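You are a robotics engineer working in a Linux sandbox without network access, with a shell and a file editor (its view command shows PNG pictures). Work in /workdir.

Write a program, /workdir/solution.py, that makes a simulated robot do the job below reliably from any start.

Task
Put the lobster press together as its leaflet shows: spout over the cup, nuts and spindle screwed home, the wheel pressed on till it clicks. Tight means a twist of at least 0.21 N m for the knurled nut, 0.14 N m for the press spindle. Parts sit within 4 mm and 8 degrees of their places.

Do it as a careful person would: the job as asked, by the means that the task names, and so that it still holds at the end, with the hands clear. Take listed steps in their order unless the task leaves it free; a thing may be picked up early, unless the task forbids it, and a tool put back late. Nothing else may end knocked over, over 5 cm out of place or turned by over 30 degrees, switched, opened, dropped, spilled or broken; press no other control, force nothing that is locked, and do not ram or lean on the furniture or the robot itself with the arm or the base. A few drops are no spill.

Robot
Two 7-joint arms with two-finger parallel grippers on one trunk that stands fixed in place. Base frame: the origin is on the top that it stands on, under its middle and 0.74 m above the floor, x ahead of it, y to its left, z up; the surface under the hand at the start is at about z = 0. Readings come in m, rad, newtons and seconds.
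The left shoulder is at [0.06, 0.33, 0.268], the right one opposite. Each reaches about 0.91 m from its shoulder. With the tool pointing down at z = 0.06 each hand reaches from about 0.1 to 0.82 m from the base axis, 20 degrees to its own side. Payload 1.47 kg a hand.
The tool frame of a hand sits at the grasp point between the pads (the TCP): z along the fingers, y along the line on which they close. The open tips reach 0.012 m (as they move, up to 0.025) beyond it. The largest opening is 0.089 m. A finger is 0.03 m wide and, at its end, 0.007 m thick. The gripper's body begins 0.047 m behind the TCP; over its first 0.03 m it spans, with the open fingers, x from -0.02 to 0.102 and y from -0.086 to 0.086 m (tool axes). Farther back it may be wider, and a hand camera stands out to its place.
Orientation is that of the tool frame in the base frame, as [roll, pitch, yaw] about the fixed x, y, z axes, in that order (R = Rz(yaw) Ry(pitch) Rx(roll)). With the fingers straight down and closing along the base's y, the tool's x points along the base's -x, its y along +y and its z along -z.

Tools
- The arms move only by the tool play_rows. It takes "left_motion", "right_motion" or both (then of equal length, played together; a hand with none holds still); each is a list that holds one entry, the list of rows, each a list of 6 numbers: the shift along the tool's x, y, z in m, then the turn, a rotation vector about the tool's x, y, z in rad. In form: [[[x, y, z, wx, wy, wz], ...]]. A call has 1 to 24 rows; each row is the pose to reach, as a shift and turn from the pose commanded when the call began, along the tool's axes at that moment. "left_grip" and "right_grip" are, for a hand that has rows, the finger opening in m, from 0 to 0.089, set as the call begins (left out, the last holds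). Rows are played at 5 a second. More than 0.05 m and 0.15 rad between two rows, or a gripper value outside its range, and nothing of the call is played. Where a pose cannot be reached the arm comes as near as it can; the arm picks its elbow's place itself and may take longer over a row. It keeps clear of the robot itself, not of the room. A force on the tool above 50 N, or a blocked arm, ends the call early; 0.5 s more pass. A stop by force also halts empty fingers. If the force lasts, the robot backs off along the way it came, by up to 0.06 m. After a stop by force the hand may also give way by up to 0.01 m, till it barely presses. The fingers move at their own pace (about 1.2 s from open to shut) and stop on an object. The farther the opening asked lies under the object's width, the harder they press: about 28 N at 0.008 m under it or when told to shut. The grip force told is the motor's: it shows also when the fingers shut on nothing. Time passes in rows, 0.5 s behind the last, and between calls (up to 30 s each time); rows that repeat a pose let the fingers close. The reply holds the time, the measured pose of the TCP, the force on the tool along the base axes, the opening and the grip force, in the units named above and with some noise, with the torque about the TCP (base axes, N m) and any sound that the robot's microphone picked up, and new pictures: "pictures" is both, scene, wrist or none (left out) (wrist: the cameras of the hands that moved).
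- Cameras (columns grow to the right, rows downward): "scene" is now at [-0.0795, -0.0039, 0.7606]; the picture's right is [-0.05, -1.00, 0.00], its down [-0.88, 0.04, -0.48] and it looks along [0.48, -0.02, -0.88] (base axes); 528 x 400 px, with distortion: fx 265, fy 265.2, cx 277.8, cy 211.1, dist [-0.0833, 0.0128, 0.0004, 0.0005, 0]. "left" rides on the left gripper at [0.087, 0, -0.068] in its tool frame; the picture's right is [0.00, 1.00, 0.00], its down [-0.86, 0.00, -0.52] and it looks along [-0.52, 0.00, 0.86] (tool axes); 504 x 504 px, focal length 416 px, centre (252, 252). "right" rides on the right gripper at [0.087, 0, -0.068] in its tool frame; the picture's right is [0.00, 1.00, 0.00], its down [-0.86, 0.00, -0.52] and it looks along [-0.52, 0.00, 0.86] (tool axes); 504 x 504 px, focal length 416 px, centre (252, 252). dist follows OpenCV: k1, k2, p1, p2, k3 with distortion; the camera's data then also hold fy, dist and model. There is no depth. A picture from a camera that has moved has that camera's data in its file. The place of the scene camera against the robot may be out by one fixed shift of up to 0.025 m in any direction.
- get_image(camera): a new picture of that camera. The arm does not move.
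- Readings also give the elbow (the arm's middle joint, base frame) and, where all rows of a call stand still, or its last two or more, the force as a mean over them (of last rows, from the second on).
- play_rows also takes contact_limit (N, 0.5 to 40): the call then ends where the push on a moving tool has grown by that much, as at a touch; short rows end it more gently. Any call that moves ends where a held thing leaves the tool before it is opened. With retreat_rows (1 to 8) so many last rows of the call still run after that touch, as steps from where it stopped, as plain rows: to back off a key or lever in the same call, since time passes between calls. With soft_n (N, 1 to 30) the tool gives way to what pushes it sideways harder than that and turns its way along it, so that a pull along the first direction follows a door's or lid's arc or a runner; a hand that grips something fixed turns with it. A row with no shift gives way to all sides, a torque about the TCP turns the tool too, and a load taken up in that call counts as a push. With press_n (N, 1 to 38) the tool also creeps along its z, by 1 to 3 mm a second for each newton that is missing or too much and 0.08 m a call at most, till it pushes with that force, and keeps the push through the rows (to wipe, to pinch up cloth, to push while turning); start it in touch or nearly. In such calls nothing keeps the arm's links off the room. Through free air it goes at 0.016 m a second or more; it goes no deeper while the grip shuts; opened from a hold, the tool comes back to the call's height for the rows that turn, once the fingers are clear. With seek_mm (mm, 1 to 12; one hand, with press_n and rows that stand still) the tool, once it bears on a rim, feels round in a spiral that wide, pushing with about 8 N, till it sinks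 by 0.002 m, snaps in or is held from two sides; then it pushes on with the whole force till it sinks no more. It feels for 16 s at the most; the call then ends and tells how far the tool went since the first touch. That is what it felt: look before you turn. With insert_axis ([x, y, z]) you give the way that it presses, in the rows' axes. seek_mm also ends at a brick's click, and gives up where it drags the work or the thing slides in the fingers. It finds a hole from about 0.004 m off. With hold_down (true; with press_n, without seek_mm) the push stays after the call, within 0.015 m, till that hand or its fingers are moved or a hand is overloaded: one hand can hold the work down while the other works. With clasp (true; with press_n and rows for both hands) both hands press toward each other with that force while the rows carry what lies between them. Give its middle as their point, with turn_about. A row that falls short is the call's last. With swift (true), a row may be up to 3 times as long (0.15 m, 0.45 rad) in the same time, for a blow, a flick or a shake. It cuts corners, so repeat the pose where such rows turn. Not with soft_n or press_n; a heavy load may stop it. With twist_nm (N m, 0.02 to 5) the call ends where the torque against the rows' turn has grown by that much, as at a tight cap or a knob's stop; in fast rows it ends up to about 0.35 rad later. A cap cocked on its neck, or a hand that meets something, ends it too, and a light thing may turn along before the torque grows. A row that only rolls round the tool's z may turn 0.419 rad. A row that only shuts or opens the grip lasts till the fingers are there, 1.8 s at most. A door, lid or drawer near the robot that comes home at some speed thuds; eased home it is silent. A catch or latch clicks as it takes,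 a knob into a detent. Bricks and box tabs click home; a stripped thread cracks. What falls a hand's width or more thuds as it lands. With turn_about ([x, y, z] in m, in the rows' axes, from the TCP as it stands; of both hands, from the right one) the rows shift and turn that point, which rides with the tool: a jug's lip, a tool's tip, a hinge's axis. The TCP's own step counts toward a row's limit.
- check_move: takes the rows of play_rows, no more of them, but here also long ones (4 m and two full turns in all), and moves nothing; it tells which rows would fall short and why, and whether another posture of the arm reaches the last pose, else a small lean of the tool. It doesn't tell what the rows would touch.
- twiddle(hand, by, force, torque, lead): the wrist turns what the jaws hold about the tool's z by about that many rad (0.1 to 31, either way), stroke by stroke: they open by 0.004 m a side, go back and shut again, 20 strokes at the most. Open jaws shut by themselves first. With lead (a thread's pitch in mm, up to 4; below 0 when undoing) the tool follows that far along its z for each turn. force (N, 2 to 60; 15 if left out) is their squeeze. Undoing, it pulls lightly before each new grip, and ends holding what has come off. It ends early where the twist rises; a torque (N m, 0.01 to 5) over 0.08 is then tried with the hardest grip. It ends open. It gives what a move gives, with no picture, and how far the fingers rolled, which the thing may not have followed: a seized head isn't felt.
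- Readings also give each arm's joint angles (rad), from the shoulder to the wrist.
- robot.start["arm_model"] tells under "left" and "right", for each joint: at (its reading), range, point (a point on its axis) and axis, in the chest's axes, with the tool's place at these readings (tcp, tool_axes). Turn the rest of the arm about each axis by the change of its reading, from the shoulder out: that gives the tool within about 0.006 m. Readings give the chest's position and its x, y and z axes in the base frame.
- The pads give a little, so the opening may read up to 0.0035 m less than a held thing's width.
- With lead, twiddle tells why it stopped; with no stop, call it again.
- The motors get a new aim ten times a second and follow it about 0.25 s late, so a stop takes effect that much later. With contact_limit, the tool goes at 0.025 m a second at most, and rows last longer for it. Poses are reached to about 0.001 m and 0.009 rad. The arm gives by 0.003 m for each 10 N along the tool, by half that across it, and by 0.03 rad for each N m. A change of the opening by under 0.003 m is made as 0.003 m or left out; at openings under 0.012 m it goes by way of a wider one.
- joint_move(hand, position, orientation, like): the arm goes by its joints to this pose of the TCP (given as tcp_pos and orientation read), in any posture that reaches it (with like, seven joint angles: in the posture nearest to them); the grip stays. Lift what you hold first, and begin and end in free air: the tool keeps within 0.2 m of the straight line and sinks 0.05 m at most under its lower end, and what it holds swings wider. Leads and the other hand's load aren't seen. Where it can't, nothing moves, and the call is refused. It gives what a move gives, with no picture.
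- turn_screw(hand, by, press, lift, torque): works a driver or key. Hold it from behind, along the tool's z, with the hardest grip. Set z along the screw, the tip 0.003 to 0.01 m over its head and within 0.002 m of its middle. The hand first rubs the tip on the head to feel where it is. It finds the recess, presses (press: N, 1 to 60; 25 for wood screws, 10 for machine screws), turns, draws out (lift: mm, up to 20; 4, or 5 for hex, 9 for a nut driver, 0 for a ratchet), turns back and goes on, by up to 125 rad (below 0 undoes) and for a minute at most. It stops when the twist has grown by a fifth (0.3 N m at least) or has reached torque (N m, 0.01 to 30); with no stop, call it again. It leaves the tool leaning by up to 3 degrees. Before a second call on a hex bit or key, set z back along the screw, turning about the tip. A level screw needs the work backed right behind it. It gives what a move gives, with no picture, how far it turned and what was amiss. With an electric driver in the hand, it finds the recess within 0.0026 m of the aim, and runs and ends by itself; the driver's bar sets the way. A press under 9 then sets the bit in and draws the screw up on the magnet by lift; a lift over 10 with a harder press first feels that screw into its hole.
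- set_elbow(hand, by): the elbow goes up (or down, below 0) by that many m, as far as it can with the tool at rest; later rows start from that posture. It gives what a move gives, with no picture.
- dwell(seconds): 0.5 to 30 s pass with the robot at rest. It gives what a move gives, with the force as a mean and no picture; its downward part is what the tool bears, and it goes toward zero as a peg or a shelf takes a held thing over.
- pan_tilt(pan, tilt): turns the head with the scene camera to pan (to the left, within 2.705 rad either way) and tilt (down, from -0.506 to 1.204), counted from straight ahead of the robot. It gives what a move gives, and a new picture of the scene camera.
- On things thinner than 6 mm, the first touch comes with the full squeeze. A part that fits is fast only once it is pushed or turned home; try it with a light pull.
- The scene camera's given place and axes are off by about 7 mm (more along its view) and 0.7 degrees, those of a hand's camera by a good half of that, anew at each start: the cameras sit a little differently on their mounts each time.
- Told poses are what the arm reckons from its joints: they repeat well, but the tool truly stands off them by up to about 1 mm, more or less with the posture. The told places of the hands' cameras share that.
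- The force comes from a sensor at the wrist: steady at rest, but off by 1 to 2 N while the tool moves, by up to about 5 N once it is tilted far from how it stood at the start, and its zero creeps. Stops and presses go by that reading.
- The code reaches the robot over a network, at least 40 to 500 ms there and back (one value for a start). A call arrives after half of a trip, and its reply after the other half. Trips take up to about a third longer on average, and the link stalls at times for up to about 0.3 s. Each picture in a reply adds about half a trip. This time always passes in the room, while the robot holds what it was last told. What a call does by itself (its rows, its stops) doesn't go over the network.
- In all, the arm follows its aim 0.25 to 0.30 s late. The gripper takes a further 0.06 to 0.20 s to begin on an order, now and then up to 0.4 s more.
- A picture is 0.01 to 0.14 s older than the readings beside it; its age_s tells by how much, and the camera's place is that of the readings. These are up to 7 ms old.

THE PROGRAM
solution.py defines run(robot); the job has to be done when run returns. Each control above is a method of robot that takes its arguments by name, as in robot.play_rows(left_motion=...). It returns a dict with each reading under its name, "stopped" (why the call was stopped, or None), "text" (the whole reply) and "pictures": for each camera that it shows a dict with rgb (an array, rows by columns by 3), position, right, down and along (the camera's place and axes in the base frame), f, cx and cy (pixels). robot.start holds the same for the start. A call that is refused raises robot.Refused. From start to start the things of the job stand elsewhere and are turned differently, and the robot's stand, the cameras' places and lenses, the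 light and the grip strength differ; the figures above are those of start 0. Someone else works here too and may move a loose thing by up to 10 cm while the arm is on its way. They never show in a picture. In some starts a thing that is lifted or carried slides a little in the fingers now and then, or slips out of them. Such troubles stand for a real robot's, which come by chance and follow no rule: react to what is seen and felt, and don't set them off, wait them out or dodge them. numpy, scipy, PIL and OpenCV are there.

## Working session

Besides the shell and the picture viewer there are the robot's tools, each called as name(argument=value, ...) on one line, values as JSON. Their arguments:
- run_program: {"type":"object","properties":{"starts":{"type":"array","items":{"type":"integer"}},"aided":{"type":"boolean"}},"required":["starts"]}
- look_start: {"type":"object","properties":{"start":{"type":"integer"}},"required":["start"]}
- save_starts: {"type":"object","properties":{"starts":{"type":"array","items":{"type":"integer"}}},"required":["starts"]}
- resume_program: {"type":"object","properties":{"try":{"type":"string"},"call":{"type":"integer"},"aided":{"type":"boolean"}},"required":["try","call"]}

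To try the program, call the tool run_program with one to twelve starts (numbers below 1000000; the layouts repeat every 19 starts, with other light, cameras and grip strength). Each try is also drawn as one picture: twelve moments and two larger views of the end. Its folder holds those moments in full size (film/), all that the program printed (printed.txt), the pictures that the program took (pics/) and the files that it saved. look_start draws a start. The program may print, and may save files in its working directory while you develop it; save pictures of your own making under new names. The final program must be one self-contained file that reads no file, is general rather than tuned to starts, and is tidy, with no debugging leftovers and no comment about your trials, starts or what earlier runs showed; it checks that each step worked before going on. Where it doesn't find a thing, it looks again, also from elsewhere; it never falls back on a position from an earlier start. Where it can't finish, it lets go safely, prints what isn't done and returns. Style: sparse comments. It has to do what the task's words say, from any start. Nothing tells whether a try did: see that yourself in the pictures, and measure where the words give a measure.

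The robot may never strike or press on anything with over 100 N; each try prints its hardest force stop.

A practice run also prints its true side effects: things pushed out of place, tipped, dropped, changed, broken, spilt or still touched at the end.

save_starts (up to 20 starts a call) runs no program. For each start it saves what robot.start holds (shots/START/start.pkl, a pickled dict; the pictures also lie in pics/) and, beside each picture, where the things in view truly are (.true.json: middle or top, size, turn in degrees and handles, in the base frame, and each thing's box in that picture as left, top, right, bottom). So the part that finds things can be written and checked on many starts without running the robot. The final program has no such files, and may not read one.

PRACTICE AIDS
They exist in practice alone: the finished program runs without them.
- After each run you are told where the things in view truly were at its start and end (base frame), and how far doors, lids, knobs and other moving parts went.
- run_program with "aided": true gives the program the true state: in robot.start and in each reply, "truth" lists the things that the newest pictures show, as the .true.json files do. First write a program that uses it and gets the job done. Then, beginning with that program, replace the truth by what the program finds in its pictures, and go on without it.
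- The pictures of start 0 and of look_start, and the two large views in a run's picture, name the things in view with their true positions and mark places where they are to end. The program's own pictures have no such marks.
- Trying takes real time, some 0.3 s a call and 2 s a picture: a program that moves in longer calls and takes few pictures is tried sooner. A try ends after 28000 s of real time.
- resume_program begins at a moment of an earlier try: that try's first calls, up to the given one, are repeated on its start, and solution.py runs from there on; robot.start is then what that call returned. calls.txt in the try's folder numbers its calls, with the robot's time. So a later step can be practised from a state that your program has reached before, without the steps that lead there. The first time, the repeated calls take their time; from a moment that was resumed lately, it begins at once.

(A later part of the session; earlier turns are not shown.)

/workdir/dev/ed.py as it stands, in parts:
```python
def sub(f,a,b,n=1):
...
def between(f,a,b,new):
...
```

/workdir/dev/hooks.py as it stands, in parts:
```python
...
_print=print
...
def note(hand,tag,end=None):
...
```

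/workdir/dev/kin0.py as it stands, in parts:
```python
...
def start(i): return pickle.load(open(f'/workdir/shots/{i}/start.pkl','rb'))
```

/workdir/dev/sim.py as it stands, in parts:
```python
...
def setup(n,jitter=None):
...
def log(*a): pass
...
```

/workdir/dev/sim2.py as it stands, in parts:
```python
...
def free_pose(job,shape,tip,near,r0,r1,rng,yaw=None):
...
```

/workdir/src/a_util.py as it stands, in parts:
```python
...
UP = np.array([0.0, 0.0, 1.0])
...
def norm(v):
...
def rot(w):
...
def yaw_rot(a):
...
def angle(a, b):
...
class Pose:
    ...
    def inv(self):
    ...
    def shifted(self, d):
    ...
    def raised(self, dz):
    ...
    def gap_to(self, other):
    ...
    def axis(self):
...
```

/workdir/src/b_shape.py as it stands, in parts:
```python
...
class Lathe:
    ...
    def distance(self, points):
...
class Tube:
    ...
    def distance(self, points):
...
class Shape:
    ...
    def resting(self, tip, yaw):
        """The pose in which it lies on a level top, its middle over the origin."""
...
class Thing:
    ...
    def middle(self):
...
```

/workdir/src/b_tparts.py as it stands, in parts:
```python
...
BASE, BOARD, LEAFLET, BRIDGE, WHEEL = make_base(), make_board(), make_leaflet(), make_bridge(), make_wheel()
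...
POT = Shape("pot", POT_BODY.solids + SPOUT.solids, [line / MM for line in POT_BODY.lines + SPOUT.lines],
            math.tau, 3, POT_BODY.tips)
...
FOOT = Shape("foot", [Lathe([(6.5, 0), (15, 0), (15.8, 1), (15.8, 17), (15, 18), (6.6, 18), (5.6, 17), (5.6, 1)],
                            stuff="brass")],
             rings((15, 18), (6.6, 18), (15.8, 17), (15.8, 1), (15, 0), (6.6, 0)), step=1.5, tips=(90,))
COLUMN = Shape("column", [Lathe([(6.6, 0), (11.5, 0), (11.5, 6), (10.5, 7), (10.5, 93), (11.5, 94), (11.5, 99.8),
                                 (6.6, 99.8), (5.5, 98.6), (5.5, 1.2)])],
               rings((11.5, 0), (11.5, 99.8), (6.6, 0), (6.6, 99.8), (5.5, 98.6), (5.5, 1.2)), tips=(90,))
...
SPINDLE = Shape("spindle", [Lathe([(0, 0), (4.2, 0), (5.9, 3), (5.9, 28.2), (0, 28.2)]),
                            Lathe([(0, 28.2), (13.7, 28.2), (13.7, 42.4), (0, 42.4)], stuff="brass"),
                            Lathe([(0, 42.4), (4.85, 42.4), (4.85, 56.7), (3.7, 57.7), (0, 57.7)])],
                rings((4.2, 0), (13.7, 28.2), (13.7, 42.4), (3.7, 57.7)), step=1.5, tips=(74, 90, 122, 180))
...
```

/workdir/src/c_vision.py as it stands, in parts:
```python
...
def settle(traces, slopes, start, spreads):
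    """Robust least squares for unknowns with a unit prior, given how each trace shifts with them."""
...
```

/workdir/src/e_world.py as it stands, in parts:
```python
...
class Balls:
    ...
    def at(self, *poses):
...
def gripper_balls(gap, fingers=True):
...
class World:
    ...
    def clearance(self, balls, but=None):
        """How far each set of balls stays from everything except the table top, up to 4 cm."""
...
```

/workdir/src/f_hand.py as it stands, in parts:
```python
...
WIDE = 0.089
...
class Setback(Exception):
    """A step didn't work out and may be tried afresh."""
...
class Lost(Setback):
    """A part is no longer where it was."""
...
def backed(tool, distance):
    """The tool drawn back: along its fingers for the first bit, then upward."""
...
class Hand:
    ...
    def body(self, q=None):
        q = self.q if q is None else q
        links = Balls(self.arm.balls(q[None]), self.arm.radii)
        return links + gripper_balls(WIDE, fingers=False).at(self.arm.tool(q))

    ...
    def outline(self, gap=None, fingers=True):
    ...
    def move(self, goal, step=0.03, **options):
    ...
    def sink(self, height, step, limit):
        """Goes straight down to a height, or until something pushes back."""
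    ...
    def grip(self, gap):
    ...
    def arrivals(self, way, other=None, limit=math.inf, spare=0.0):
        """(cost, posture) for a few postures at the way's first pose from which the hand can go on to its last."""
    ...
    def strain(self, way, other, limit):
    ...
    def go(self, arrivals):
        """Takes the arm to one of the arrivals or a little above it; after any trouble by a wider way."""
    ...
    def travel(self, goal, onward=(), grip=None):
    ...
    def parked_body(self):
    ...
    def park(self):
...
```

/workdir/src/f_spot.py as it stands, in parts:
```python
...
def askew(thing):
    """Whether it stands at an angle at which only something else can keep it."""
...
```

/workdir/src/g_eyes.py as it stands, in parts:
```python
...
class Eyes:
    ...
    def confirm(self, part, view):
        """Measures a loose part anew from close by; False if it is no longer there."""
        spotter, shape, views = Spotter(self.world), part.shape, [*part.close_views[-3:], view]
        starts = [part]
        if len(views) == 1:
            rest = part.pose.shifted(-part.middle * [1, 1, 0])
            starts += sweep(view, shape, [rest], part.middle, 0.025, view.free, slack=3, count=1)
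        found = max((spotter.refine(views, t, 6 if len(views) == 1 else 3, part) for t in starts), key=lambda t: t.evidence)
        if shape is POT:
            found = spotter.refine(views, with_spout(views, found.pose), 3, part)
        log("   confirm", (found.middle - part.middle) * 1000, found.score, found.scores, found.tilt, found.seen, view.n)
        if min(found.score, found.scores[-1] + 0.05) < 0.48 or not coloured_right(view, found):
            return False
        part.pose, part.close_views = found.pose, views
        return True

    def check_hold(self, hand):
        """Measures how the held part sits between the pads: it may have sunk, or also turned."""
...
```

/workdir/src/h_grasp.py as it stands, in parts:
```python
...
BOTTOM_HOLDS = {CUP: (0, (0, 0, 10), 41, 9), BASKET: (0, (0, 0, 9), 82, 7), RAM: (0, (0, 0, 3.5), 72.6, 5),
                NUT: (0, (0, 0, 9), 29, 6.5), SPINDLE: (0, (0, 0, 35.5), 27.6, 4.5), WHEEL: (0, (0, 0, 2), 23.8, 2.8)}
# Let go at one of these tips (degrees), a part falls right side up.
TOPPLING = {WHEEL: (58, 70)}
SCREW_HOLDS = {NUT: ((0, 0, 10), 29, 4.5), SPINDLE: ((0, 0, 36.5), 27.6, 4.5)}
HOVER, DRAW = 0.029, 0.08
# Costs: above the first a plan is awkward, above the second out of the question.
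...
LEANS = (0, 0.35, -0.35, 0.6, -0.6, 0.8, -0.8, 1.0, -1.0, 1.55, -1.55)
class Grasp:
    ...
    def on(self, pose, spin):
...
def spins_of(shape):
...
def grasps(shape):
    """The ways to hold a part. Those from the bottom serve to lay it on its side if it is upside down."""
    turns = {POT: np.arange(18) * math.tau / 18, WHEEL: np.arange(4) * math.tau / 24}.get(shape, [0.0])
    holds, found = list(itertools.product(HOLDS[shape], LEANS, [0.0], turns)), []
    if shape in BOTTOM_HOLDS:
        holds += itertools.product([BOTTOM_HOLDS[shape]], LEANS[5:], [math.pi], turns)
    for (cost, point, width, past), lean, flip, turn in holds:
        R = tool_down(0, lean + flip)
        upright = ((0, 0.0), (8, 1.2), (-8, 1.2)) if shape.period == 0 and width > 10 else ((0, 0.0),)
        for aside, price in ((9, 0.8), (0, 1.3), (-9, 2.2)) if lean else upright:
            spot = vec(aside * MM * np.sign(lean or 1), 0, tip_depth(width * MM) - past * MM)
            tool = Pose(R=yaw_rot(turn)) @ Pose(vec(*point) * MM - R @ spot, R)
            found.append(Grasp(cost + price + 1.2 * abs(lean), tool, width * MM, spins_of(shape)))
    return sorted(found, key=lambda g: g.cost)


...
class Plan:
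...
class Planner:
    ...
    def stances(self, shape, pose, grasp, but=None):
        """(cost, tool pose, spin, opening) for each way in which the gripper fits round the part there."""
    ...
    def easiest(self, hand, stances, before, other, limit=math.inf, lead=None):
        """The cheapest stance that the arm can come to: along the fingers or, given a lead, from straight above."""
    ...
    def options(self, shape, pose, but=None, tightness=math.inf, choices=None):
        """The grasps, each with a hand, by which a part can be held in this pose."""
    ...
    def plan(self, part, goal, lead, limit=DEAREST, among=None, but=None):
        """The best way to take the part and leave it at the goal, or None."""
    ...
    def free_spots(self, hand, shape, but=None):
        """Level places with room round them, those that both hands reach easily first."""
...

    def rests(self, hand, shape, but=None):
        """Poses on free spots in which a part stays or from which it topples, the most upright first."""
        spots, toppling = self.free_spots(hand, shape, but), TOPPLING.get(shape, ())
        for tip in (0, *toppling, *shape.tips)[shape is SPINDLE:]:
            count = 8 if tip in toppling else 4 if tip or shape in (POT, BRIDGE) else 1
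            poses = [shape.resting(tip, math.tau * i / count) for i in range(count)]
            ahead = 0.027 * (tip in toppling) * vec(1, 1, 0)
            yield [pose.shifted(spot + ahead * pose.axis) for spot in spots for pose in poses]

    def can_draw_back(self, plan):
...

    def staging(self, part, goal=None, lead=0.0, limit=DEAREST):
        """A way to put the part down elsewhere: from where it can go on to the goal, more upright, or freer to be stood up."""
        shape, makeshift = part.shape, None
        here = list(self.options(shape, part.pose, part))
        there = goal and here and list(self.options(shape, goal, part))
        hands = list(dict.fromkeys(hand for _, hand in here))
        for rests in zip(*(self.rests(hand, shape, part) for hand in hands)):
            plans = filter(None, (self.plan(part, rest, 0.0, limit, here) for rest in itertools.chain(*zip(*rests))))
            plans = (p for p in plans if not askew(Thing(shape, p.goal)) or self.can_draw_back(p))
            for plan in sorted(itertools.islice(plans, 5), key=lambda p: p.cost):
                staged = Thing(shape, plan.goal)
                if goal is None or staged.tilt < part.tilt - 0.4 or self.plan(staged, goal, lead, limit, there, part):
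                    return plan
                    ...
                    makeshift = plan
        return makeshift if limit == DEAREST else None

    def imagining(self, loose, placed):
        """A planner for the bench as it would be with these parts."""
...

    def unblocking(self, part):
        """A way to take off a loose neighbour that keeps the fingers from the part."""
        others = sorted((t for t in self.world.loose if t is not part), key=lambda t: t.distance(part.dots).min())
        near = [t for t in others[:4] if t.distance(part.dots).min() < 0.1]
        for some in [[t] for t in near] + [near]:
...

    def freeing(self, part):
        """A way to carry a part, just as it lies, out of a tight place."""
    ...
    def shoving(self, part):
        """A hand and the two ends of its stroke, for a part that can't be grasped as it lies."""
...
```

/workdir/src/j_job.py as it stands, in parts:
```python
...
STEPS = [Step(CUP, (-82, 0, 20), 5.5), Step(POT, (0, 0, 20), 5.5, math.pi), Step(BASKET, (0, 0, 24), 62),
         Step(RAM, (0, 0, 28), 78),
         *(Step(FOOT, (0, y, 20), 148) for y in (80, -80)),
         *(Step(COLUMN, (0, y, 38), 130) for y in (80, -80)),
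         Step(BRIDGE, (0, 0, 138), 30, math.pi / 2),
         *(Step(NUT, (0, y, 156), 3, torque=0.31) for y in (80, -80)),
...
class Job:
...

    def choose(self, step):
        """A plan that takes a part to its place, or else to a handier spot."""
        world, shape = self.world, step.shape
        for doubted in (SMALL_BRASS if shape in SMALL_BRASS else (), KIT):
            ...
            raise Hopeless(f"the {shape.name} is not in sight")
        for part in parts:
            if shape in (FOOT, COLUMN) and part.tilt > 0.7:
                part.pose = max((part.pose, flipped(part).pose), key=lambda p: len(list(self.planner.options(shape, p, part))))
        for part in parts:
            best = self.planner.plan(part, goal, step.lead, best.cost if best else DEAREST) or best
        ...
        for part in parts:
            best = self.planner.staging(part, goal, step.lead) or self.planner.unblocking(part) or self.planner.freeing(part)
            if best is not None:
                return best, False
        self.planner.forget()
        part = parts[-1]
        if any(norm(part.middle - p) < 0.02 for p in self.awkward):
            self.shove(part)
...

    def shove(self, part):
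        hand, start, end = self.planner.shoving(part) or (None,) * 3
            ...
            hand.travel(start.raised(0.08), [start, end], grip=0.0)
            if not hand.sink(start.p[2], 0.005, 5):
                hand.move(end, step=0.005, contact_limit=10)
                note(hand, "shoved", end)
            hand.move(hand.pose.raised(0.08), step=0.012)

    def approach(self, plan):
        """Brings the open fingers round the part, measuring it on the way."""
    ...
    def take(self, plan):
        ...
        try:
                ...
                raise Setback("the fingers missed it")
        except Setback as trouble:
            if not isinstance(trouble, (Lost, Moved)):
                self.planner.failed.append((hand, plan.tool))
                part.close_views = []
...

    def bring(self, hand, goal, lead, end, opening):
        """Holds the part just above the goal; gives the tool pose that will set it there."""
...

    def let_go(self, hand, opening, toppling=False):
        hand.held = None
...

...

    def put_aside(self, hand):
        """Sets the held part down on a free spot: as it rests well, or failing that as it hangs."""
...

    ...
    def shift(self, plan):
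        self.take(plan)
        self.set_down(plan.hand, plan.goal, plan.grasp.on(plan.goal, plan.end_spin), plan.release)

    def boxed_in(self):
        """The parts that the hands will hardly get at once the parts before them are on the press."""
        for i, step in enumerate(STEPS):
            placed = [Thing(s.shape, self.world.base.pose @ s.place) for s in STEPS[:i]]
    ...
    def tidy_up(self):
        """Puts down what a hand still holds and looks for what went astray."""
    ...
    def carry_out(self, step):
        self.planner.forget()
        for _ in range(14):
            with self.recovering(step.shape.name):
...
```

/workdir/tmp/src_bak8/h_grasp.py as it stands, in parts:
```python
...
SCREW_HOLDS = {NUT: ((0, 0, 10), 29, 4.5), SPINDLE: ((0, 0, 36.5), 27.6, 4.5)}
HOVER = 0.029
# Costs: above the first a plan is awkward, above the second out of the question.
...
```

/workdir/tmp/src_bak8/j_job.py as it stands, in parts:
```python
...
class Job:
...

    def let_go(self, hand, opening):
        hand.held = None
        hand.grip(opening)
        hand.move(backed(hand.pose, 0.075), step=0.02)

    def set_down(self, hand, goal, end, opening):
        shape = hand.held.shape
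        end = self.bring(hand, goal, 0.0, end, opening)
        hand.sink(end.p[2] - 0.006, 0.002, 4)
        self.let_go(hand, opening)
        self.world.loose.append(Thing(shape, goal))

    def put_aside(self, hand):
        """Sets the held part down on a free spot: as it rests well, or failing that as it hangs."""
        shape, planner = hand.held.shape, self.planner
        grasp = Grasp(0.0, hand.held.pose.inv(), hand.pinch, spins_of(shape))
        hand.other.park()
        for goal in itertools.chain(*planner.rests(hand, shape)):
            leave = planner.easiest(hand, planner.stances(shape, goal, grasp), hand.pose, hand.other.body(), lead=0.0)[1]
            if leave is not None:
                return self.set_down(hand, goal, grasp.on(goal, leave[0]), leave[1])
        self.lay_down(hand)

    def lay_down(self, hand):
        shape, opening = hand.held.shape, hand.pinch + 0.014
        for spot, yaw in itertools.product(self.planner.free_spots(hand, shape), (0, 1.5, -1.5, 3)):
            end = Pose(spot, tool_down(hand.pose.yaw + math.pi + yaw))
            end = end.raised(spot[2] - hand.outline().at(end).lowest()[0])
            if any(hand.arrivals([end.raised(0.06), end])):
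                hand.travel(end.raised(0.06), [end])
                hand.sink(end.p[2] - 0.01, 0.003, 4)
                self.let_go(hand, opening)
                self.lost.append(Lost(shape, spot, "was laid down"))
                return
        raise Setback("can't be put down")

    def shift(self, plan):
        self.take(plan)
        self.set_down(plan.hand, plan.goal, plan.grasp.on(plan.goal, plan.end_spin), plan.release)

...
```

```bash
cd /workdir; cp -r src tmp/src_bak9; cat dev/ed.py; cat dev/sim2.py | head -120; grep -n "class Thing" -A32 src/b_shape.py; cat src/d_kin.py | sed -n 1,98p
```

```text
def sub(f,a,b,n=1):
    s=open(f).read(); assert s.count(a)>=1,(f,a); open(f,'w').write(s.replace(a,b) if n==0 else s.replace(a,b,n))
def between(f,a,b,new):
    s=open(f).read(); i=s.index(a); j=s.index(b,i) if b else len(s); open(f,'w').write(s[:i]+new+s[j:])
A,B,T,C,D,W,F,S,G,H,J=['/workdir/src/'+n+'.py' for n in 'a_util b_shape b_tparts c_vision d_kin e_world f_hand f_spot g_eyes h_grasp j_job'.split()]
# runs the real Job flow on a kinematic stand-in, with drops and moves: sim2.py layout[.seed[.shape.tip]] ...
import sys; _args=sys.argv[1:]; sys.argv=sys.argv[:1]
exec(open('/workdir/dev/sim.py').read().replace("job.link.call=lambda *a,**k: 1/0","job.link.call=lambda *a,**k: {'pictures':r.pics}"))
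note=lambda *a,**k:None
def free_pose(job,shape,tip,near,r0,r1,rng,yaw=None):
    w=job.world; sp=Spotter(w)
    for k in range(400):
        p=near*[1,1,0]+rng.uniform(r0,r1+k*0.0005)*heading(rng.uniform(0,7))
        c=Thing(shape,shape.resting(tip,rng.uniform(0,7)).shifted(p)); f=w.floor(c.dots)
        if np.ptp(f)==0 and f[0]<0.015 and min(h.trunk().distance(c.dots).min() for h in job.hands)>0.01:
            c.pose=c.pose.raised(f[0])
            if min(t.distance(c.dots+0.001*UP).min() for t in w.things() if t.shape is not BOARD)>0.002 and w.board.distance(c.dots+0.002*UP).min()>0: return c
def flow(n,seed=0,dshape=None,dtip=None):
    job,stats=setup(n); w=job.world; out=[]; rng=np.random.default_rng([n,seed]); st=job.link.state; hidden=[]; E=job.eyes
    global print
    say=_print
    def print(*a): out.append('!'+str(a[0])[4:60])
    def ex(self,*a):
        r=_ex(self,*a)
        if r is None: out.append('<rrt fail>')
        return r
    Router.explore=ex
    call0=job.link.call
    def call(control,**k):
        call0(control,**k)
        if k.get('press_n',0)>15: job.link.sounds.append('click')
        for h in job.hands:
            if k.get(h.name+'_grip')==0.0: st[h.name+'_finger_gap']=width[0]
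        return {'stopped':'torque'} if control=='twiddle' else {}
    job.link.call=call; width=[0.0]
    moves=set(rng.choice(13,2)) if seed else set(); drops=set(rng.choice(13,2)) if seed and not dshape else set(); count=[0]; dd=[dshape]
    ap=job.approach
    def approach(plan):
        width[0]=plan.grasp.width; lean=angle(plan.tool.axis,-UP)
        out.append(f"{plan.part.shape.name[:4]} {plan.hand.name[0]}{plan.cost:.1f}"+(f" l{lean:.1f}" if lean>0.01 else '')); ap(plan)
    job.approach=approach
    def confirm(part,view):
        if count[0] in moves:
            moves.discard(count[0]); w.loose.remove(part); c=free_pose(job,part.shape,round(math.degrees(part.tilt)) if part.tilt>1 else 0,part.middle,0.06,0.1,rng); w.loose.append(part); hidden.append(c); return False
        return True
    E.confirm=confirm; E.check_hold=lambda h:None; E.inspect=lambda h,s,p:Thing(s,h.site@p,0.8); Hand.look=lambda s:None
    def search(*a,**k): w.loose+=hidden; hidden.clear()
    E.search=search
    for h in job.hands:
        def lift(h=h):
            Hand.lift(h); count[0]+=1; s=h.held.shape
            if count[0]-1 in drops or dd[0]==s.name:
                dd[0]=None; tip=rng.choice([0,*s.tips]) if dtip is None else int(dtip); p=h.pose(h.held.middle); h.held=None
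                c=free_pose(job,s,tip,p,0,0.1,rng); hidden.append(c); raise Lost(s,p,f'DROP{tip} {(w.base.pose.local(c.middle)*1000).round()[:2]}')
        h.lift=lift
    def slide_on(hand,lead,end):
        if hand.move(end): out.append('SHORT'); return False
        return True
    last=[None]; strokes=job.planner.strokes; shove=job.shove
    def strokes2(part):
        for s in strokes(part): last[0]=s; yield s
    job.planner.strokes=strokes2
    def shove2(part):
        n=stats['rows']; shove(part); ok=stats['rows']>n; out.append('SHOVE' if ok else 'NOSHOVE')
        if ok: part.pose=last[0][3]
    job.shove=shove2
    choose=job.choose
    def choose2(step):
        before=list(w.loose)
        try: return choose(step)
        except Lost: hidden.extend(t for t in before if t not in w.loose); raise
    job.choose=choose2
    job.slide_on=slide_on; t00=time.process_time(); res='ok'
    try:
        job.hands[1].park(); job.make_room()
        for step in STEPS:
            t0=time.process_time(); k=len(out); job.carry_out(step); dt=time.process_time()-t0; width[0]=0.0
            if len(out)==k+1 and dt<8 and float(out[-1].split()[1][1:])<4.5: out.pop()
            else: out.append(f'{dt:.0f}s;')
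        job.review(); job.withdraw()
    except Hopeless as e: res=f'FAIL {e}'
    o=[x for i,x in enumerate(out) if i<2 or x not in out[max(0,i-2):i]]
    say(n,seed,res,'|',' '.join(o)[-900:],f'| cpu {time.process_time()-t00:.0f}',flush=True); print=say
    return job
for a in _args:
    a=a.split('.'); job=flow(int(a[0]),*map(int,a[1:2]),*a[2:])
221:class Thing:
222-    def __init__(self, shape, pose, score=0.0):
223-        self.shape, self.pose, self.score = shape, pose, score
224-        self.close_views = []
225-
226-    @property
227-    def middle(self):
228-        return self.pose(self.shape.middle)
229-
230-    @property
231-    def dots(self):
232-        return self.pose(self.shape.dots)
233-
234-    @property
235-    def tilt(self):
236-        return angle(self.pose.axis, UP)
237-
238-    def distance(self, points):
239-        return self.shape.distance(self.pose.local(points))
240-
241-    def hides(self, points, eye):
242-        return self.shape.hides(self.pose.local(points), self.pose.local(eye))
243-

# ---------------------------------------------------------------- arms

# Link, place at zero joint angles (from the foot of the right arm) and radius, in mm.
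LINK_BALLS = np.array([
    (0, 0, 0, 40, 50), (0, 0, 0, 105, 50), (0, 0, 0, 170, 50), (0, 0, 0, 268, 52), (0, 0, 45, 268, 50),
    (1, 0, 80, 268, 53), (1, 0, 80, 330, 53), (1, 0, 80, 385, 53), (1, 0, 0, 385, 52),
    (2, 0, 0, 450, 48), (2, 12, 10, 510, 48), (2, 45, 15, 561, 52), (2, 52, -30, 561, 45),
    (3, 52, -80, 561, 48), (3, 15, -60, 605, 46), (3, -25, -40, 640, 46), (3, -25, 0, 650, 50),
    (3, -25, 0, 710, 48), (4, -25, 0, 765, 48), (4, -25, -45, 830, 39), (4, -25, -60, 903, 43),
    (5, -25, 0, 903, 45), (5, -101, 0, 895, 50), (5, -101, 0, 950, 43)], float)
TRUNK_BALLS = slice(0, 9)
WRIST_BALLS = slice(21, 24)


class Arm:
    def __init__(self, model, chest):
        self.limits = np.array(model["range"])
        self.axes, self.points = unit(np.array(model["axis"])), np.array(model["point"]) + chest
        R, t = self.frames(-np.array([model["at"]]))
        R, t = R[0], t[0]
        self.axes = np.einsum("jab,jb->ja", R, self.axes)
        self.points = np.einsum("jab,jb->ja", R, self.points) + t
        self.zero = Pose(t[6], R[6]) @ Pose(model["tcp"] + chest, np.array(model["tool_axes"]).T)
        self.foot = self.points[0] * [1, 1, 0]
        self.side = np.sign(self.foot[1])
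        self.link = LINK_BALLS[:, 0].astype(int)
        self.centres = LINK_BALLS[:, 1:4] * [MM, -self.side * MM, MM] + self.foot
        self.radii = LINK_BALLS[:, 4] * MM

    def frames(self, q):
        """Each link's displacement from its place at zero angles, for a batch of postures."""
        turns = rot((q[:, :, None] * self.axes).reshape(-1, 3)).reshape(-1, 7, 3, 3)
        shifts = self.points - np.einsum("njab,jb->nja", turns, self.points)
        for j in range(1, 7):
            shifts[:, j] = shifts[:, j - 1] + np.einsum("nab,nb->na", turns[:, j - 1], shifts[:, j])
            turns[:, j] = turns[:, j - 1] @ turns[:, j]
        return turns, shifts

    def tools(self, q):
        R, t = self.frames(q)
        return R[:, 6] @ self.zero.p + t[:, 6], R[:, 6] @ self.zero.R

    def tool(self, q):
        p, R = self.tools(q[None])
        return Pose(p[0], R[0])

    def balls(self, q):
        R, t = self.frames(q)
        return np.einsum("nkab,kb->nka", R[:, self.link], self.centres) + t[:, self.link]

    def solve(self, pose, seeds, hold_elbow=False, rounds=12):
        """Damped least squares from each seed; returns the postures and which of them are valid."""
        q = np.array(seeds, float)
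        for i in range(rounds + 1):
            R, t = self.frames(q)
            p = R[:, 6] @ self.zero.p + t[:, 6]
            miss = np.c_[pose.p - p, 0.3 * rotvec(pose.R @ (R[:, 6] @ self.zero.R).transpose(0, 2, 1))]
            if i == rounds or norm(miss).max() < 2e-5:
                break
            axes = np.einsum("njab,jb->nja", R, self.axes)
            points = np.einsum("njab,jb->nja", R, self.points) + t
            J = np.concatenate([np.cross(axes, p[:, None] - points), 0.3 * axes], 2)
            if hold_elbow:
                J[:, 2] = 0
            H = J.transpose(0, 2, 1) @ J + np.eye(6) * (1e-5 + 0.02 * norm(miss) ** 2)[:, None, None]
            step = (J @ np.linalg.solve(H, miss[:, :, None]))[:, :, 0]
            q += step / np.maximum(1, np.abs(step).max(1) / 0.6)[:, None]
        if hold_elbow:
            q[:, 0::2] = wrap(q[:, 0::2])
        return q, (norm(miss) < 3e-4) & (self.slack(q) > 0.03)

    def slack(self, q):
        return np.minimum(q - self.limits[:, 0], self.limits[:, 1] - q).min(-1)

    def postures(self, pose):
        """Elbow-up postures that reach the pose, spread over the elbow's swing."""
        swings = np.arange(-1.6, 1.61, 0.2)
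        d = pose.p - 0.25 * pose.axis - self.foot
        bearing = -self.side * math.atan2(d[1], d[0])
        seeds = np.tile(vec(0, -0.4, 0, 2.1, 0, 1.4, 0), (len(swings), 1))
        if norm(d[:2]) > 0.5:
            seeds[:, [1, 3]] = 0.5, 1.4
        seeds[:, 2], seeds[:, 0] = swings, bearing - swings
        x = np.einsum("nab,a->nb", self.tools(seeds)[1], pose.R[:, 0])
        seeds[:, 6] = np.arctan2(x[:, 1], x[:, 0]) * (self.axes[6] @ self.zero.axis)
        q, good = self.solve(pose, seeds, hold_elbow=True, rounds=20)
        return q[good]

    def follow(self, q, poses):
        """From q on, the postures that straight moves through the poses lead to, as far as the arm gets."""
        path = [q]
        for pose in poses:
            found, good = self.solve(pose, path[-1:])
            if not good[0]:
                break
            path.append(found[0])
```

```bash
cd /workdir; cat > tmp/e1.py <<'EOF'
exec(open('dev/ed.py').read())
# confirm: the telltale can't be judged on a tipped part
sub(G,"""        if min(found.score, found.scores[-1] + 0.05) < 0.48 or not""","""        score = found.score if found.tilt < 0.7 else found.scores.mean()
        if min(score, found.scores[-1] + 0.05) < 0.48 or not""")
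# neighbours are moved once only
sub(B,"""        self.close_views = []
""","""        self.close_views, self.restaged = [], False
""")
sub(H,"""for t in others[:4] if t.distance(part.dots).min() < 0.1]""","""for t in others[:4] if t.distance(part.dots).min() < 0.1 and not t.restaged]""")
# hand-over instead of toppling
sub(H,"""# Let go at one of these tips (degrees), a part falls right side up.
TOPPLING = {WHEEL: (58, 70)}
""","")
sub(H,"HOVER, DRAW = 0.029, 0.08","HOVER = 0.029")
sub(H,"Those from the bottom serve to lay it on its side if it is upside down.","Those from the bottom serve to right it if it is upside down.")
sub(H,"[BOTTOM_HOLDS[shape]], LEANS[5:],","[BOTTOM_HOLDS[shape]], LEANS[:5] if shape is WHEEL else LEANS[5:],")
between(H,"    def rests(self, hand","    def staging(",'''    def rests(self, hand, shape, but=None):
        """Poses on free spots in which a part stays, the most upright first."""
        spots = self.free_spots(hand, shape, but)
        for tip in (0, *shape.tips)[shape is SPINDLE:]:
            count = 4 if tip or shape in (POT, BRIDGE) else 1
            yield [shape.resting(tip, math.tau * i / count).shifted(spot) for spot in spots for i in range(count)]

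''')
sub(H,"""            plans = (p for p in plans if not askew(Thing(shape, p.goal)) or self.can_draw_back(p))
""","")
sub(H,"    def imagining(",'''    def turning_over(self, part):
        """A way to pick up the overturned wheel, which the other hand is then to take."""
        for grasp, hand in self.options(WHEEL, part.pose, part) if part.shape is WHEEL and part.tilt > 1.6 else ():
            cost, take = self.easiest(hand, self.stances(WHEEL, part.pose, grasp, part), hand.pose, hand.other.parked_body())
            if not any(h is hand and t.gap_to(grasp.on(part.pose, take[0]))[0] < 0.002 for h, t in self.failed):
                return Plan(cost, hand, part, None, grasp, take, take)
        return None

    def meeting(self, giver):
        """A posture in which the held part is offered to the other hand, and that hand's grasp and stance."""
        shape, taker, side, parked = giver.held.shape, giver.other, giver.arm.side, giver.other.body()
        tops = [g for g in grasps(shape) if g.tool.axis[2] < -0.8][::3]
        for tip, turn, x, y, spin in itertools.product((1.57, 1.3, 1.85), (0, 0.6, -0.6), (0.4, 0.3), (0, 0.1), spins_of(shape)):
            pose = Pose((x, -side * y, 0.34), yaw_rot(turn - side * math.pi / 2) @ rot([0, tip, 0]) @ yaw_rot(spin))
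            offer = pose @ giver.held.pose.inv()
            if offer.axis[2] > 0.1 or self.world.clearance(giver.outline().at(offer))[0] < 0.03:
                continue
            for arrival in itertools.islice(giver.arrivals([offer, offer.shifted(-PARTING * offer.axis)], parked, 2.5), 1):
                for grasp in tops:
                    tools = ((grasp.on(pose, s), s) for s in grasp.spins)
                    for tool, spin in sorted(tools, key=lambda t: -t[0].R[2, 0])[:3]:
                        if taker.strain([tool.shifted(-PARTING * tool.axis), tool], giver.body(arrival[1]), 2.5) < 2.5:
                            return arrival, grasp, spin
        raise Setback("can't be passed to the other hand")

    def imagining(''')
sub(H,"HOVER = 0.029","HOVER, PARTING = 0.029, 0.07")
sub(F,"return links + gripper_balls(WIDE, fingers=False).at(self.arm.tool(q))","return links + self.outline(WIDE, fingers=False).at(self.arm.tool(q))")
between(J,"    def let_go(","    def put_aside(",'''    def let_go(self, hand, opening):
        hand.held = None
        hand.grip(opening)
        hand.move(backed(hand.pose, 0.075), step=0.02)

    def set_down(self, hand, goal, end, opening):
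        part = Thing(hand.held.shape, goal)
        end = self.bring(hand, goal, 0.0, end, opening)
        hand.sink(end.p[2] - 0.006, 0.002, 4)
        self.let_go(hand, opening)
        part.restaged = True
        self.world.loose.append(part)
        if askew(part):
            self.world.loose.remove(part)
            self.lost.append(Lost(part.shape, part.middle, "may have toppled"))

    def pass_over(self, giver):
        """Has the other hand take the held part by its top."""
        taker, (arrival, grasp, spin) = giver.other, self.planner.meeting(giver)
        giver.go([arrival])
        giver.settle(giver.arm.tool(arrival[1]))
        self.eyes.check_hold(giver)
        part = Thing(giver.held.shape, giver.pose @ giver.held.pose)
        tool, opening = grasp.on(part.pose, spin), grasp.width + 0.016
        log("== pass", part.pose.p, part.pose.axis, giver.pose.axis, tool.axis, "#", _c[0])
        taker.travel(tool.shifted(-PARTING * tool.axis), [tool], grip=opening)
        taker.settle(tool.shifted(-0.022 * tool.axis))
        taker.move(tool, step=0.004, contact_limit=4)
        note(taker, "offered", tool)
        taker.grip(0.0)
        note(taker, "taken", tool)
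        if abs(taker.gap - grasp.width) < grasp.doubt:
            taker.held, taker.pinch, giver.held = Thing(part.shape, taker.pose.inv() @ part.pose), taker.gap, None
        for hand in sorted(self.hands, key=lambda h: h.held is not None):
            if hand.held is None:
                hand.grip(opening)
            hand.move(hand.pose.shifted(-PARTING * hand.pose.axis), step=0.012)

''')
sub(J,"""        self.take(plan)
        self.set_down(plan.hand, plan.goal, plan.grasp.on(plan.goal, plan.end_spin), plan.release)
""","""        self.take(plan)
        if plan.goal is None:
            self.pass_over(plan.hand)
        else:
            self.set_down(plan.hand, plan.goal, plan.grasp.on(plan.goal, plan.end_spin), plan.release)
""")
sub(J,"""            best = self.planner.staging(part, goal, step.lead) or self.planner.unblocking(part) or self.planner.freeing(part)
""","""            best = planner.turning_over(part) or planner.staging(part, goal, step.lead)
            best = best or planner.unblocking(part) or planner.freeing(part)
""")
s=open(J).read(); i=s.index("    def choose("); j=s.index("    def shove(")
s=s[:i]+s[i:j].replace("world, shape = self.world, step.shape","world, planner, shape = self.world, self.planner, step.shape").replace("self.planner.","planner.")+s[j:]
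open(J,'w').write(s)
sub(J,"""            if not hand.sink(start.p[2], 0.005, 5):
                hand.move(end, step=0.005, contact_limit=10)
                note(hand, "shoved", end)
""","""            if hand.sink(start.p[2], 0.005, 5):
                hand.move(hand.pose.raised(0.002))
            if hand.pose.p[2] < start.p[2] + 0.011:
                hand.move(end.raised(hand.pose.p[2] - start.p[2]), step=0.005, contact_limit=10)
                note(hand, "shoved", end)
""")
EOF
python tmp/e1.py; cat dev/sim.py | cut -c1-260
```

```text
# kinematic dry run of planning and routing from the true layout
exec(open('/workdir/dev/data.py').read())
def first_snap(n):
    for d in sorted(glob.glob('/workdir/runs/0[2-9]*_start*'),reverse=True):
        f=sorted(glob.glob(d+'/s[0-9]*.pkl'))
        if int(d.split('start')[1])%19==n%19 and f and len(pk(f[0])['loose'])==13: return pk(f[0])
def setup(n,jitter=None):
    r=Fake(n); job=Job(r); w=job.world; st=job.link.state; H={h.name:h for h in job.hands}; stats=dict(jm=0,rows=0,rrt=0,len=0.0)
    job.link.call=lambda *a,**k: 1/0
    job.eyes.find_press(); w.doubt=0.0
    def setq(h,q):
        st[h.name+'_joint angles']=q; p=h.arm.tool(q); st[h.name+'_tcp_pos']=p.p; st[h.name+'_orientation']=Rotation.from_matrix(p.R).as_euler('xyz')
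    def call(control,**k):
        job.link.sounds.append('')
        if control=='joint_move':
            h=H[k['hand']]; stats['jm']+=1; stats['len']+=norm((h.q-k['like'])*Router.LEVERS); setq(h,np.array(k['like']))
        elif control=='play_rows':
            stats['rows']+=1
            for n,h in H.items():
                if n+'_motion' in k:
                    p=h.pose; path=h.arm.follow(h.q,[p@Pose(r[:3],rot(r[3:])) for r in k[n+'_motion'][0]]); setq(h,path[-1])
                    if n+'_grip' in k: st[n+'_finger_gap']=k[n+'_grip']
        return {}
    job.link.call=call
    d=first_snap(n)
    if d:
        S={s.name:s for s in [*KIT,BASE,BOARD,LEAFLET]}; T=lambda t:t and Thing(S[t[0]],Pose(*t[1]))
        w.base,w.board,w.leaflet,w.loose=T(d['base']),T(d['board']),T(d['leaflet']),[T(t) for t in d['loose']]
    for t in () if d else truth_of(n):
        if t['name']=='lobster press leaflet': pass
        elif t['name']=='parts board': w.board=from_truth(t)
        else:
            th=from_truth(t)
            if t['tilt']>50: th.pose=th.shape.resting(74,0.3).shifted(vec(*t['centre'][:2],0))
            w.loose.append(th)
    for h in job.hands: h.site=w.base.pose; setq(h,h.q)
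    return job,stats
_ex=Router.explore
def dry(n,jitter=0):
    job,stats=setup(n); w=job.world; out=[]; rng=np.random.default_rng(jitter)
    def ex(self,*a):
        t0=time.process_time(); r=_ex(self,*a); out.append(f'<rrt {time.process_time()-t0:.1f}s {r and len(r)}>'); return r
    Router.explore=ex
    if jitter:
        sp=Spotter(w)
        for t in rng.permutation(w.loose)[:6]:
            for _ in range(20):
                c=Thing(t.shape,t.pose.turned(yaw_rot(rng.uniform(-1,1))).shifted(rng.uniform(0.06,0.1)*heading(rng.uniform(0,7))))
                f=w.floor(c.dots)
                if np.ptp(f)==0 and sp.overlap(c,t)<0.009 and min(h.trunk().distance(c.dots).min() for h in job.hands)>0.02:
                    c.pose=sp.laid_flat(c)
                    if sp.overlap(Thing(c.shape,c.pose.raised(0.012)),t)<-0.003: t.pose=c.pose; break
    def carry(plan,lead):
        h,part=plan.hand,plan.part; h.other.park()
        h.travel(backed(plan.tool,0.11),[backed(plan.tool,0.03),plan.tool],grip=plan.opening)
        s=h.move(backed(plan.tool,0.04)) or h.move(plan.tool)
        if s: out.append('SHORT')
        h.grip(plan.grasp.width); h.held,h.pinch=Thing(part.shape,h.pose.inv()@part.pose),h.gap; w.loose.remove(part); h.lift()
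        end=plan.grasp.on(plan.goal,plan.end_spin); h.travel(end.raised(lead+HOVER),[end])
        if h.move(end): out.append('SHORT')
        job.let_go(h,plan.release)
    def shift(plan): out.append(f'[early {plan.part.shape.name} {plan.hand.name[0]}{plan.cost:.1f}]'); carry(plan,0.0); w.loose.append(Thing(plan.part.shape,plan.goal))
    job.shift=shift; t00=time.process_time()
    try:
        job.hands[1].park(); job.make_room()
        for step in STEPS:
            t0=time.process_time()
            for k in range(4 if any(t.shape is step.shape for t in w.loose) else 0):
                plan,direct=job.choose(step); lean=angle(plan.grasp.tool.axis,-UP)
                out.append(f"{plan.part.shape.name[:4]} {plan.hand.name[0]}{plan.cost:.1f}"+(f" l{lean:.1f}" if lean>0.01 else '')+('' if direct else ' STAGE'))
                carry(plan,step.lead if direct else 0.0)
                if direct: break
                w.loose.append(Thing(plan.part.shape,plan.goal))
            w.placed.append(Thing(step.shape,w.base.pose@step.place))
            if step.torque: h,tool=job.reach_over(w.placed[-1],Pose(UP*0.035,DOWN),0.043); h.move(tool); h.move(tool.raised(0.06))
            dt=time.process_time()-t0; out.append(f'{dt:.0f}s;' if dt>6 else ';')
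        job.withdraw()
    except Setback as e: out.append(f'FAIL {step.shape.name if "step" in dir() else ""} {e}')
    print(n,jitter,' '.join(out).replace(' ;',';'),stats['jm'],stats['rows'],round(stats['len'],1),f'cpu {time.process_time()-t00:.0f}',flush=True)
    return job
snap=lambda *a,**k:None
_log=log
def log(*a): pass
if __name__=='__main__' and len(sys.argv)>1:
    for a in sys.argv[1:]: dry(*map(int,a.split('.')))
```

```bash
cd /workdir; cat > tmp/e2.py <<'EOF'
exec(open('dev/ed.py').read())
sub(J,"""        self.world.loose.append(part)
        if askew(part):
            self.world.loose.remove(part)
            self.lost.append(Lost(part.shape, part.middle, "may have toppled"))
""","""        if askew(part):
            self.lost.append(Lost(part.shape, part.middle, "may have toppled"))
        else:
            self.world.loose.append(part)
""")
EOF
python tmp/e2.py; cat dev/all.py; cat > tmp/t70.py <<'EOF'
import sys; _a=sys.argv[1:]; sys.argv=sys.argv[:1]
exec(open('/workdir/dev/sim2.py').read())
def log(*a): _print('   ',*[np.round(x,2) if isinstance(x,np.ndarray) else x for x in a]) if a[0]=='== pass' else None
_c=[0]
def one(n,seed):
    job,stats=setup(n); w=job.world; rng=np.random.default_rng([n,seed]); st=job.link.state; E=job.eyes
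    call0=job.link.call
    def call(control,**k):
        call0(control,**k)
        for h in job.hands:
            if k.get(h.name+'_grip')==0.0: st[h.name+'_finger_gap']=0.0238
        return {}
    job.link.call=call
    E.confirm=lambda *a:True; E.check_hold=lambda h:None; Hand.look=lambda s:None
    wheel=next(t for t in w.loose if t.shape is WHEEL)
    w.loose=[]; w.placed=[Thing(s.shape,w.base.pose@s.place) for s in STEPS[:-1]]
    c=free_pose(job,WHEEL,rng.choice([160,180]),wheel.middle,0,0.15,rng); w.loose=[c]
    job.hands[1].park(); t0=time.process_time()
    try:
        plan,direct=job.choose(STEPS[-1]); t1=time.process_time()
        job.shift(plan); t2=time.process_time(); h=[h.name for h in job.hands if h.held]
        job.tidy_up()
        _print(n,seed,c.middle.round(2),plan.hand.name,round(plan.cost,1),'lean',round(angle(plan.tool.axis,-UP),2),h,'tilt',round(w.loose[0].tilt,2),f'{t1-t0:.0f} {t2-t1:.0f} {time.process_time()-t2:.0f}',flush=True)
    except (Setback,Hopeless) as e: _print(n,seed,c.middle.round(2),'FAIL',e,f'{time.process_time()-t0:.0f}',flush=True)
for a in _a: one(*map(int,a.split('.')))
EOF
(python tmp/t70.py 0.1 1.1 2.1 3.1 4.1 5.1 6.1 7.1 8.1 > tmp/o1.txt 2>&1 &  python tmp/t70.py 9.1 10.1 11.1 12.1 13.1 14.1 15.1 16.1 17.1 18.1 > tmp/o2.txt 2>&1; wait); cat tmp/o1.txt tmp/o2.txt
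```

```text
exec(open('/workdir/dev/viz.py').read())
for _f in sorted(glob.glob('/workdir/src/*.py')): exec(compile(open(_f).read(),_f,'exec'),globals())
TN={'juice pot':'pot','strainer basket':'basket','press ram':'ram','sauce cup':'cup','column foot':'foot','fluted column':'column','press bridge':'bridge','knurled nut':'nut','press spindle':'spindle','hand wheel':'wheel','lobster press leaflet':'leaflet','parts board':'board'}
def truth_of(i):
    seen={}
    for c in ['scene','left','right']:
        for t in json.load(open(f'/workdir/shots/{i}/pics/000_{c}.true.json'))['things']: seen[(t['name'],tuple(t['centre']))]=t
    return list(seen.values())
Traceback (most recent call last):
  File "/workdir/tmp/t70.py", line 25, in <module>
    for a in _a: one(*map(int,a.split('.')))
             ^^
TypeError: 'float' object is not iterable
Traceback (most recent call last):
  File "/workdir/tmp/t70.py", line 25, in <module>
    for a in _a: one(*map(int,a.split('.')))
             ^^
TypeError: 'float' object is not iterable
```

```bash
cd /workdir; sed -i 's/_a=sys.argv/_cases=sys.argv/; s/for a in _a:/for a in _cases:/' tmp/t70.py; (python tmp/t70.py 0.1 1.1 2.1 3.1 4.1 5.1 6.1 7.1 8.1 > tmp/o1.txt 2>&1 &  python tmp/t70.py 9.1 10.1 11.1 12.1 13.1 14.1 15.1 16.1 17.1 18.1 > tmp/o2.txt 2>&1; wait); cat tmp/o1.txt tmp/o2.txt | cut -c1-200
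```

```text
    == pass [ 0.4  -0.    0.34] [0. 1. 0.] [0. 1. 0.] [-0. -1. -0.] # 0
0 1 [ 0.33 -0.42  0.01] right 0.8 lean 0.0 ['left'] tilt 0.0 1 0 1
    == pass [0.4  0.   0.34] [ 0. -1.  0.] [-0.3  -0.94 -0.17] [-0.  1. -0.] # 0
1 1 [ 0.28 -0.39  0.01] left 0.1 lean 0.35 ['right'] tilt 0.0 1 2 0
    == pass [ 0.4  -0.    0.34] [0. 1. 0.] [0. 1. 0.] [-0.17 -0.94 -0.3 ] # 0
2 1 [0.25 0.23 0.01] right 1.3 lean 0.35 ['left'] tilt 0.0 1 0 0
    == pass [ 0.4  -0.    0.34] [0. 1. 0.] [0. 1. 0.] [-0. -1. -0.] # 0
3 1 [ 0.6  -0.32  0.01] right 0.0 lean 0.0 ['left'] tilt 0.0 1 0 0
    == pass [ 0.4  -0.    0.34] [0. 1. 0.] [-0.  1.  0.] [-0. -1. -0.] # 0
4 1 [ 0.52 -0.33  0.01] right 0.8 lean 0.35 ['left'] tilt 0.0 1 0 0
    == pass [0.4  0.   0.34] [ 0. -1.  0.] [-0. -1.  0.] [-0.  1. -0.] # 0
5 1 [0.17 0.03 0.01] left 0.7 lean 0.35 ['right'] tilt 0.0 1 0 0
    == pass [ 0.4  -0.    0.34] [0. 1. 0.] [-0.  1.  0.] [-0. -1. -0.] # 0
6 1 [ 0.42 -0.24  0.02] right 0.5 lean 0.35 ['left'] tilt 0.0 1 0 0
    == pass [ 0.4  -0.    0.34] [0. 1. 0.] [0. 1. 0.] [-0. -1. -0.] # 0
7 1 [ 0.54 -0.38  0.01] right 0.0 lean 0.0 ['left'] tilt 0.0 1 1 0
    == pass [ 0.4  -0.    0.34] [0. 1. 0.] [0. 1. 0.] [-0. -1. -0.] # 0
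8 1 [ 0.5  -0.18  0.01] right 0.5 lean 0.0 ['left'] tilt 0.0 1 0 0
    == pass [ 0.4  -0.    0.34] [0. 1. 0.] [0. 1. 0.] [-0. -1. -0.] # 0
9 1 [ 0.55 -0.29  0.01] right 0.1 lean 0.35 ['left'] tilt 0.0 1 0 0
    == pass [ 0.4  -0.    0.34] [0. 1. 0.] [0. 1. 0.] [-0. -1. -0.] # 0
10 1 [ 0.6  -0.27  0.01] right 0.0 lean 0.0 ['left'] tilt 0.0 1 0 1
    == pass [ 0.4  -0.    0.34] [0. 1. 0.] [0. 1. 0.] [-0. -1. -0.] # 0
11 1 [ 0.4  -0.18  0.02] right 0.0 lean 0.35 ['left'] tilt 0.0 1 0 0
    == pass [ 0.4  -0.    0.34] [0. 1. 0.] [0. 1. 0.] [-0. -1. -0.] # 0
12 1 [ 0.44 -0.33  0.01] right 0.0 lean 0.0 ['left'] tilt 0.0 1 0 0
    == pass [0.4  0.   0.34] [ 0. -1.  0.] [-0. -1.  0.] [-0.  1. -0.] # 0
13 1 [ 0.4  -0.19  0.02] left 0.0 lean 0.0 ['right'] tilt 0.0 1 1 0
    == pass [0.4  0.   0.34] [ 0. -1.  0.] [-0. -1.  0.] [-0.  1. -0.] # 0
14 1 [ 0.62 -0.09  0.01] left 0.1 lean 0.35 ['right'] tilt 0.0 1 0 0
    == pass [ 0.4  -0.    0.34] [0. 1. 0.] [-0.  1.  0.] [-0. -1. -0.] # 0
15 1 [ 0.55 -0.31  0.01] right 0.1 lean 0.0 ['left'] tilt 0.0 1 0 1
    == pass [ 0.4  -0.    0.34] [0. 1. 0.] [0. 1. 0.] [-0. -1. -0.] # 0
16 1 [ 0.07 -0.17  0.01] right 1.4 lean 0.35 ['left'] tilt 0.0 1 1 0
    == pass [0.4  0.   0.34] [ 0. -1.  0.] [ 0. -1.  0.] [-0.  1. -0.] # 0
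17 1 [ 0.36 -0.23  0.02] left 0.0 lean 0.35 ['right'] tilt 0.0 1 0 0
    == pass [ 0.4  -0.    0.34] [0. 1. 0.] [0. 1. 0.] [-0. -1. -0.] # 0
18 1 [ 0.6  -0.59  0.01] right 0.2 lean 0.0 ['left'] tilt 0.0 1 0 0
```

```bash
cd /workdir; cat > tmp/e3.py <<'EOF'
exec(open('dev/ed.py').read())
sub(J,"""        for part in parts:
            if shape in (FOOT, COLUMN) and part.tilt > 0.7:""","""        for part in parts:
            if sum(norm(part.middle - p) < 0.02 for p in self.awkward) >= 4:
                self.shove(part)
            if shape in (FOOT, COLUMN) and part.tilt > 0.7:""")
between(J,"""        part = parts[-1]
        if any(norm""","    def approach(",'''        self.awkward += [parts[-1].middle] * 2
        world.loose.remove(parts[-1])
        raise Lost(shape, parts[-1].middle, "can't be grasped as it lies")

    def shove(self, part):
        """Pushes a part that has resisted several tries to another spot."""
        self.awkward = [p for p in self.awkward if norm(part.middle - p) > 0.02]
        hand, start, end = self.planner.shoving(part) or (None,) * 3
        if hand is not None:
            log("== shove", part.shape.name, hand.name, start.p, end.p, "#", _c[0])
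            hand.other.park()
            hand.travel(start.raised(0.08), [start, end], grip=0.0)
            if hand.sink(start.p[2], 0.005, 5):
                hand.move(hand.pose.raised(0.002))
            if hand.pose.p[2] < start.p[2] + 0.011:
                hand.move(end.raised(hand.pose.p[2] - start.p[2]), step=0.005, contact_limit=10)
                note(hand, "shoved", end)
            hand.move(hand.pose.raised(0.08), step=0.012)
            self.world.loose.remove(part)
            raise Lost(part.shape, part.middle, "had to be pushed elsewhere first")

''')
sub(J,"""        except Setback as trouble:
            if not isinstance(trouble, (Lost, Moved)):""","""        except Setback as trouble:
            self.awkward.append(part.middle)
            if not isinstance(trouble, (Lost, Moved)):""")
sub(J,"for _ in range(14):","for _ in range(16):")
EOF
python tmp/e3.py; ls runs/035_start10/s*.pkl | head -12 | tr '\n' ' '; grep -A40 "DROPPED nut true (\[0.369" runs/035_start10/log.txt | grep -v -E "inhand|TRUE|swing" | cut -c1-170 | head -30; cat dev/offline.py | cut -c1-200
```

```text
runs/035_start10/s044.pkl runs/035_start10/s070.pkl runs/035_start10/s097.pkl runs/035_start10/s103.pkl runs/035_start10/s143.pkl runs/035_start10/s173.pkl runs/035_start10/s179.pkl runs/035_start10/s185.pkl runs/035_start10/s191.pkl runs/035_start10/s197.pkl runs/035_start10/s203.pkl runs/035_start10/s209.pkl DROPPED nut true ([0.369, -0.017, 0.014], 90) found ('nut', [0.3695, -0.0173, 0.0123], 94, 0.758) from base 0.002 # 97
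!! The nut: can't be grasped as it lies. # 97
  search views 23 24 cpu 3.936 t 231.5 [('nut', [369.6, -16.5, 14.0], 1.571, 0.752)] missing []
!! The nut: can't be grasped as it lies. # 103
  search views 25 36 cpu 15.837 t 323.9 [] missing ['nut']
== nut left cost 0.785 tilt 0.0 direct True doubt 0.003 to 0.0 [0.386, 0.1844, 0.1653] # 143
   confirm [-0.2807, -0.6005, -0.3497] 0.773 [0.7727] 0.0 1.0 37
   confirm [0.0492, -0.0444, -0.0391] 0.751 [0.7705, 0.7193] 0.0 1.0 38
    gripped # 155 t 347.7 [0.0, -0.2, 0.1] [-2.0, 7.0, -4.0] F [0.8, -0.5, 0.2] gap 28.9 []
  call 156 play_rows t 349.9 stopped in row 6 (left hand): the held thing left the tool; the commanded pose is now the measured one None
!! The nut: slipped out of the fingers. # 156
  search views 39 42 cpu 5.888 t 384.8 [('nut', [311.9, -308.1, 11.8], 0.0, 0.774), ('nut', [368.1, -16.8, 14.1], 1.571, 0.839)] missing []
!! The nut: can't be grasped as it lies. # 173
  search views 43 44 cpu 4.848 t 403.9 [('nut', [368.2, -16.7, 14.0], 1.571, 0.773)] missing []
!! The nut: can't be grasped as it lies. # 179
  search views 45 46 cpu 3.556 t 428.3 [('nut', [368.5, -17.4, 12.6], 1.619, 0.82)] missing []
!! The nut: can't be grasped as it lies. # 185
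  search views 47 48 cpu 4.272 t 445.6 [('nut', [368.2, -16.9, 13.9], 1.571, 0.755)] missing []
!! The nut: can't be grasped as it lies. # 191
  search views 49 50 cpu 2.818 t 467.4 [('nut', [367.9, -17.0, 14.1], 1.571, 0.751)] missing []
!! The nut: can't be grasped as it lies. # 197
  search views 51 52 cpu 4.294 t 486.5 [('nut', [368.7, -17.7, 12.6], 1.627, 0.827)] missing []
!! The nut: can't be grasped as it lies. # 203
  search views 53 54 cpu 3.597 t 510.2 [('nut', [368.2, -16.7, 14.2], 1.571, 0.794)] missing []
!! The nut: can't be grasped as it lies. # 209
DEAD nut
  search views 55 56 cpu 3.498 t 528.5 [('nut', [367.7, -16.9, 14.1], 1.571, 0.798)] missing []
== foot right cost 4.041 tilt 0.0 direct True doubt 0.003 to 0.0 [0.386, 0.1844, 0.02] # 215
   confirm [-1.0, -0.4, 1.0] 0.785 [0.7848] 0.0 1.0 57
import base64
exec(open('/workdir/dev/hooks.py').read().replace("open('log.txt','a',buffering=1)","sys.stdout").replace("def print(*a)","def _noprint(*a)"))
class Fake:
    class Refused(Exception): pass
    def __init__(s,start,state=None):
        s.start=pk(f'/workdir/shots/{start}/start.pkl'); s.pics=s.start['pictures']
        if state: s.start.update(state)
    def get_image(s,camera): return {'pictures':s.pics}
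def offline(snapf,start,viewf=None):
    r=Fake(start%19,viewf and pk(viewf)['state']); return restore(r,base64.b64encode(open(snapf,'rb').read()))
```

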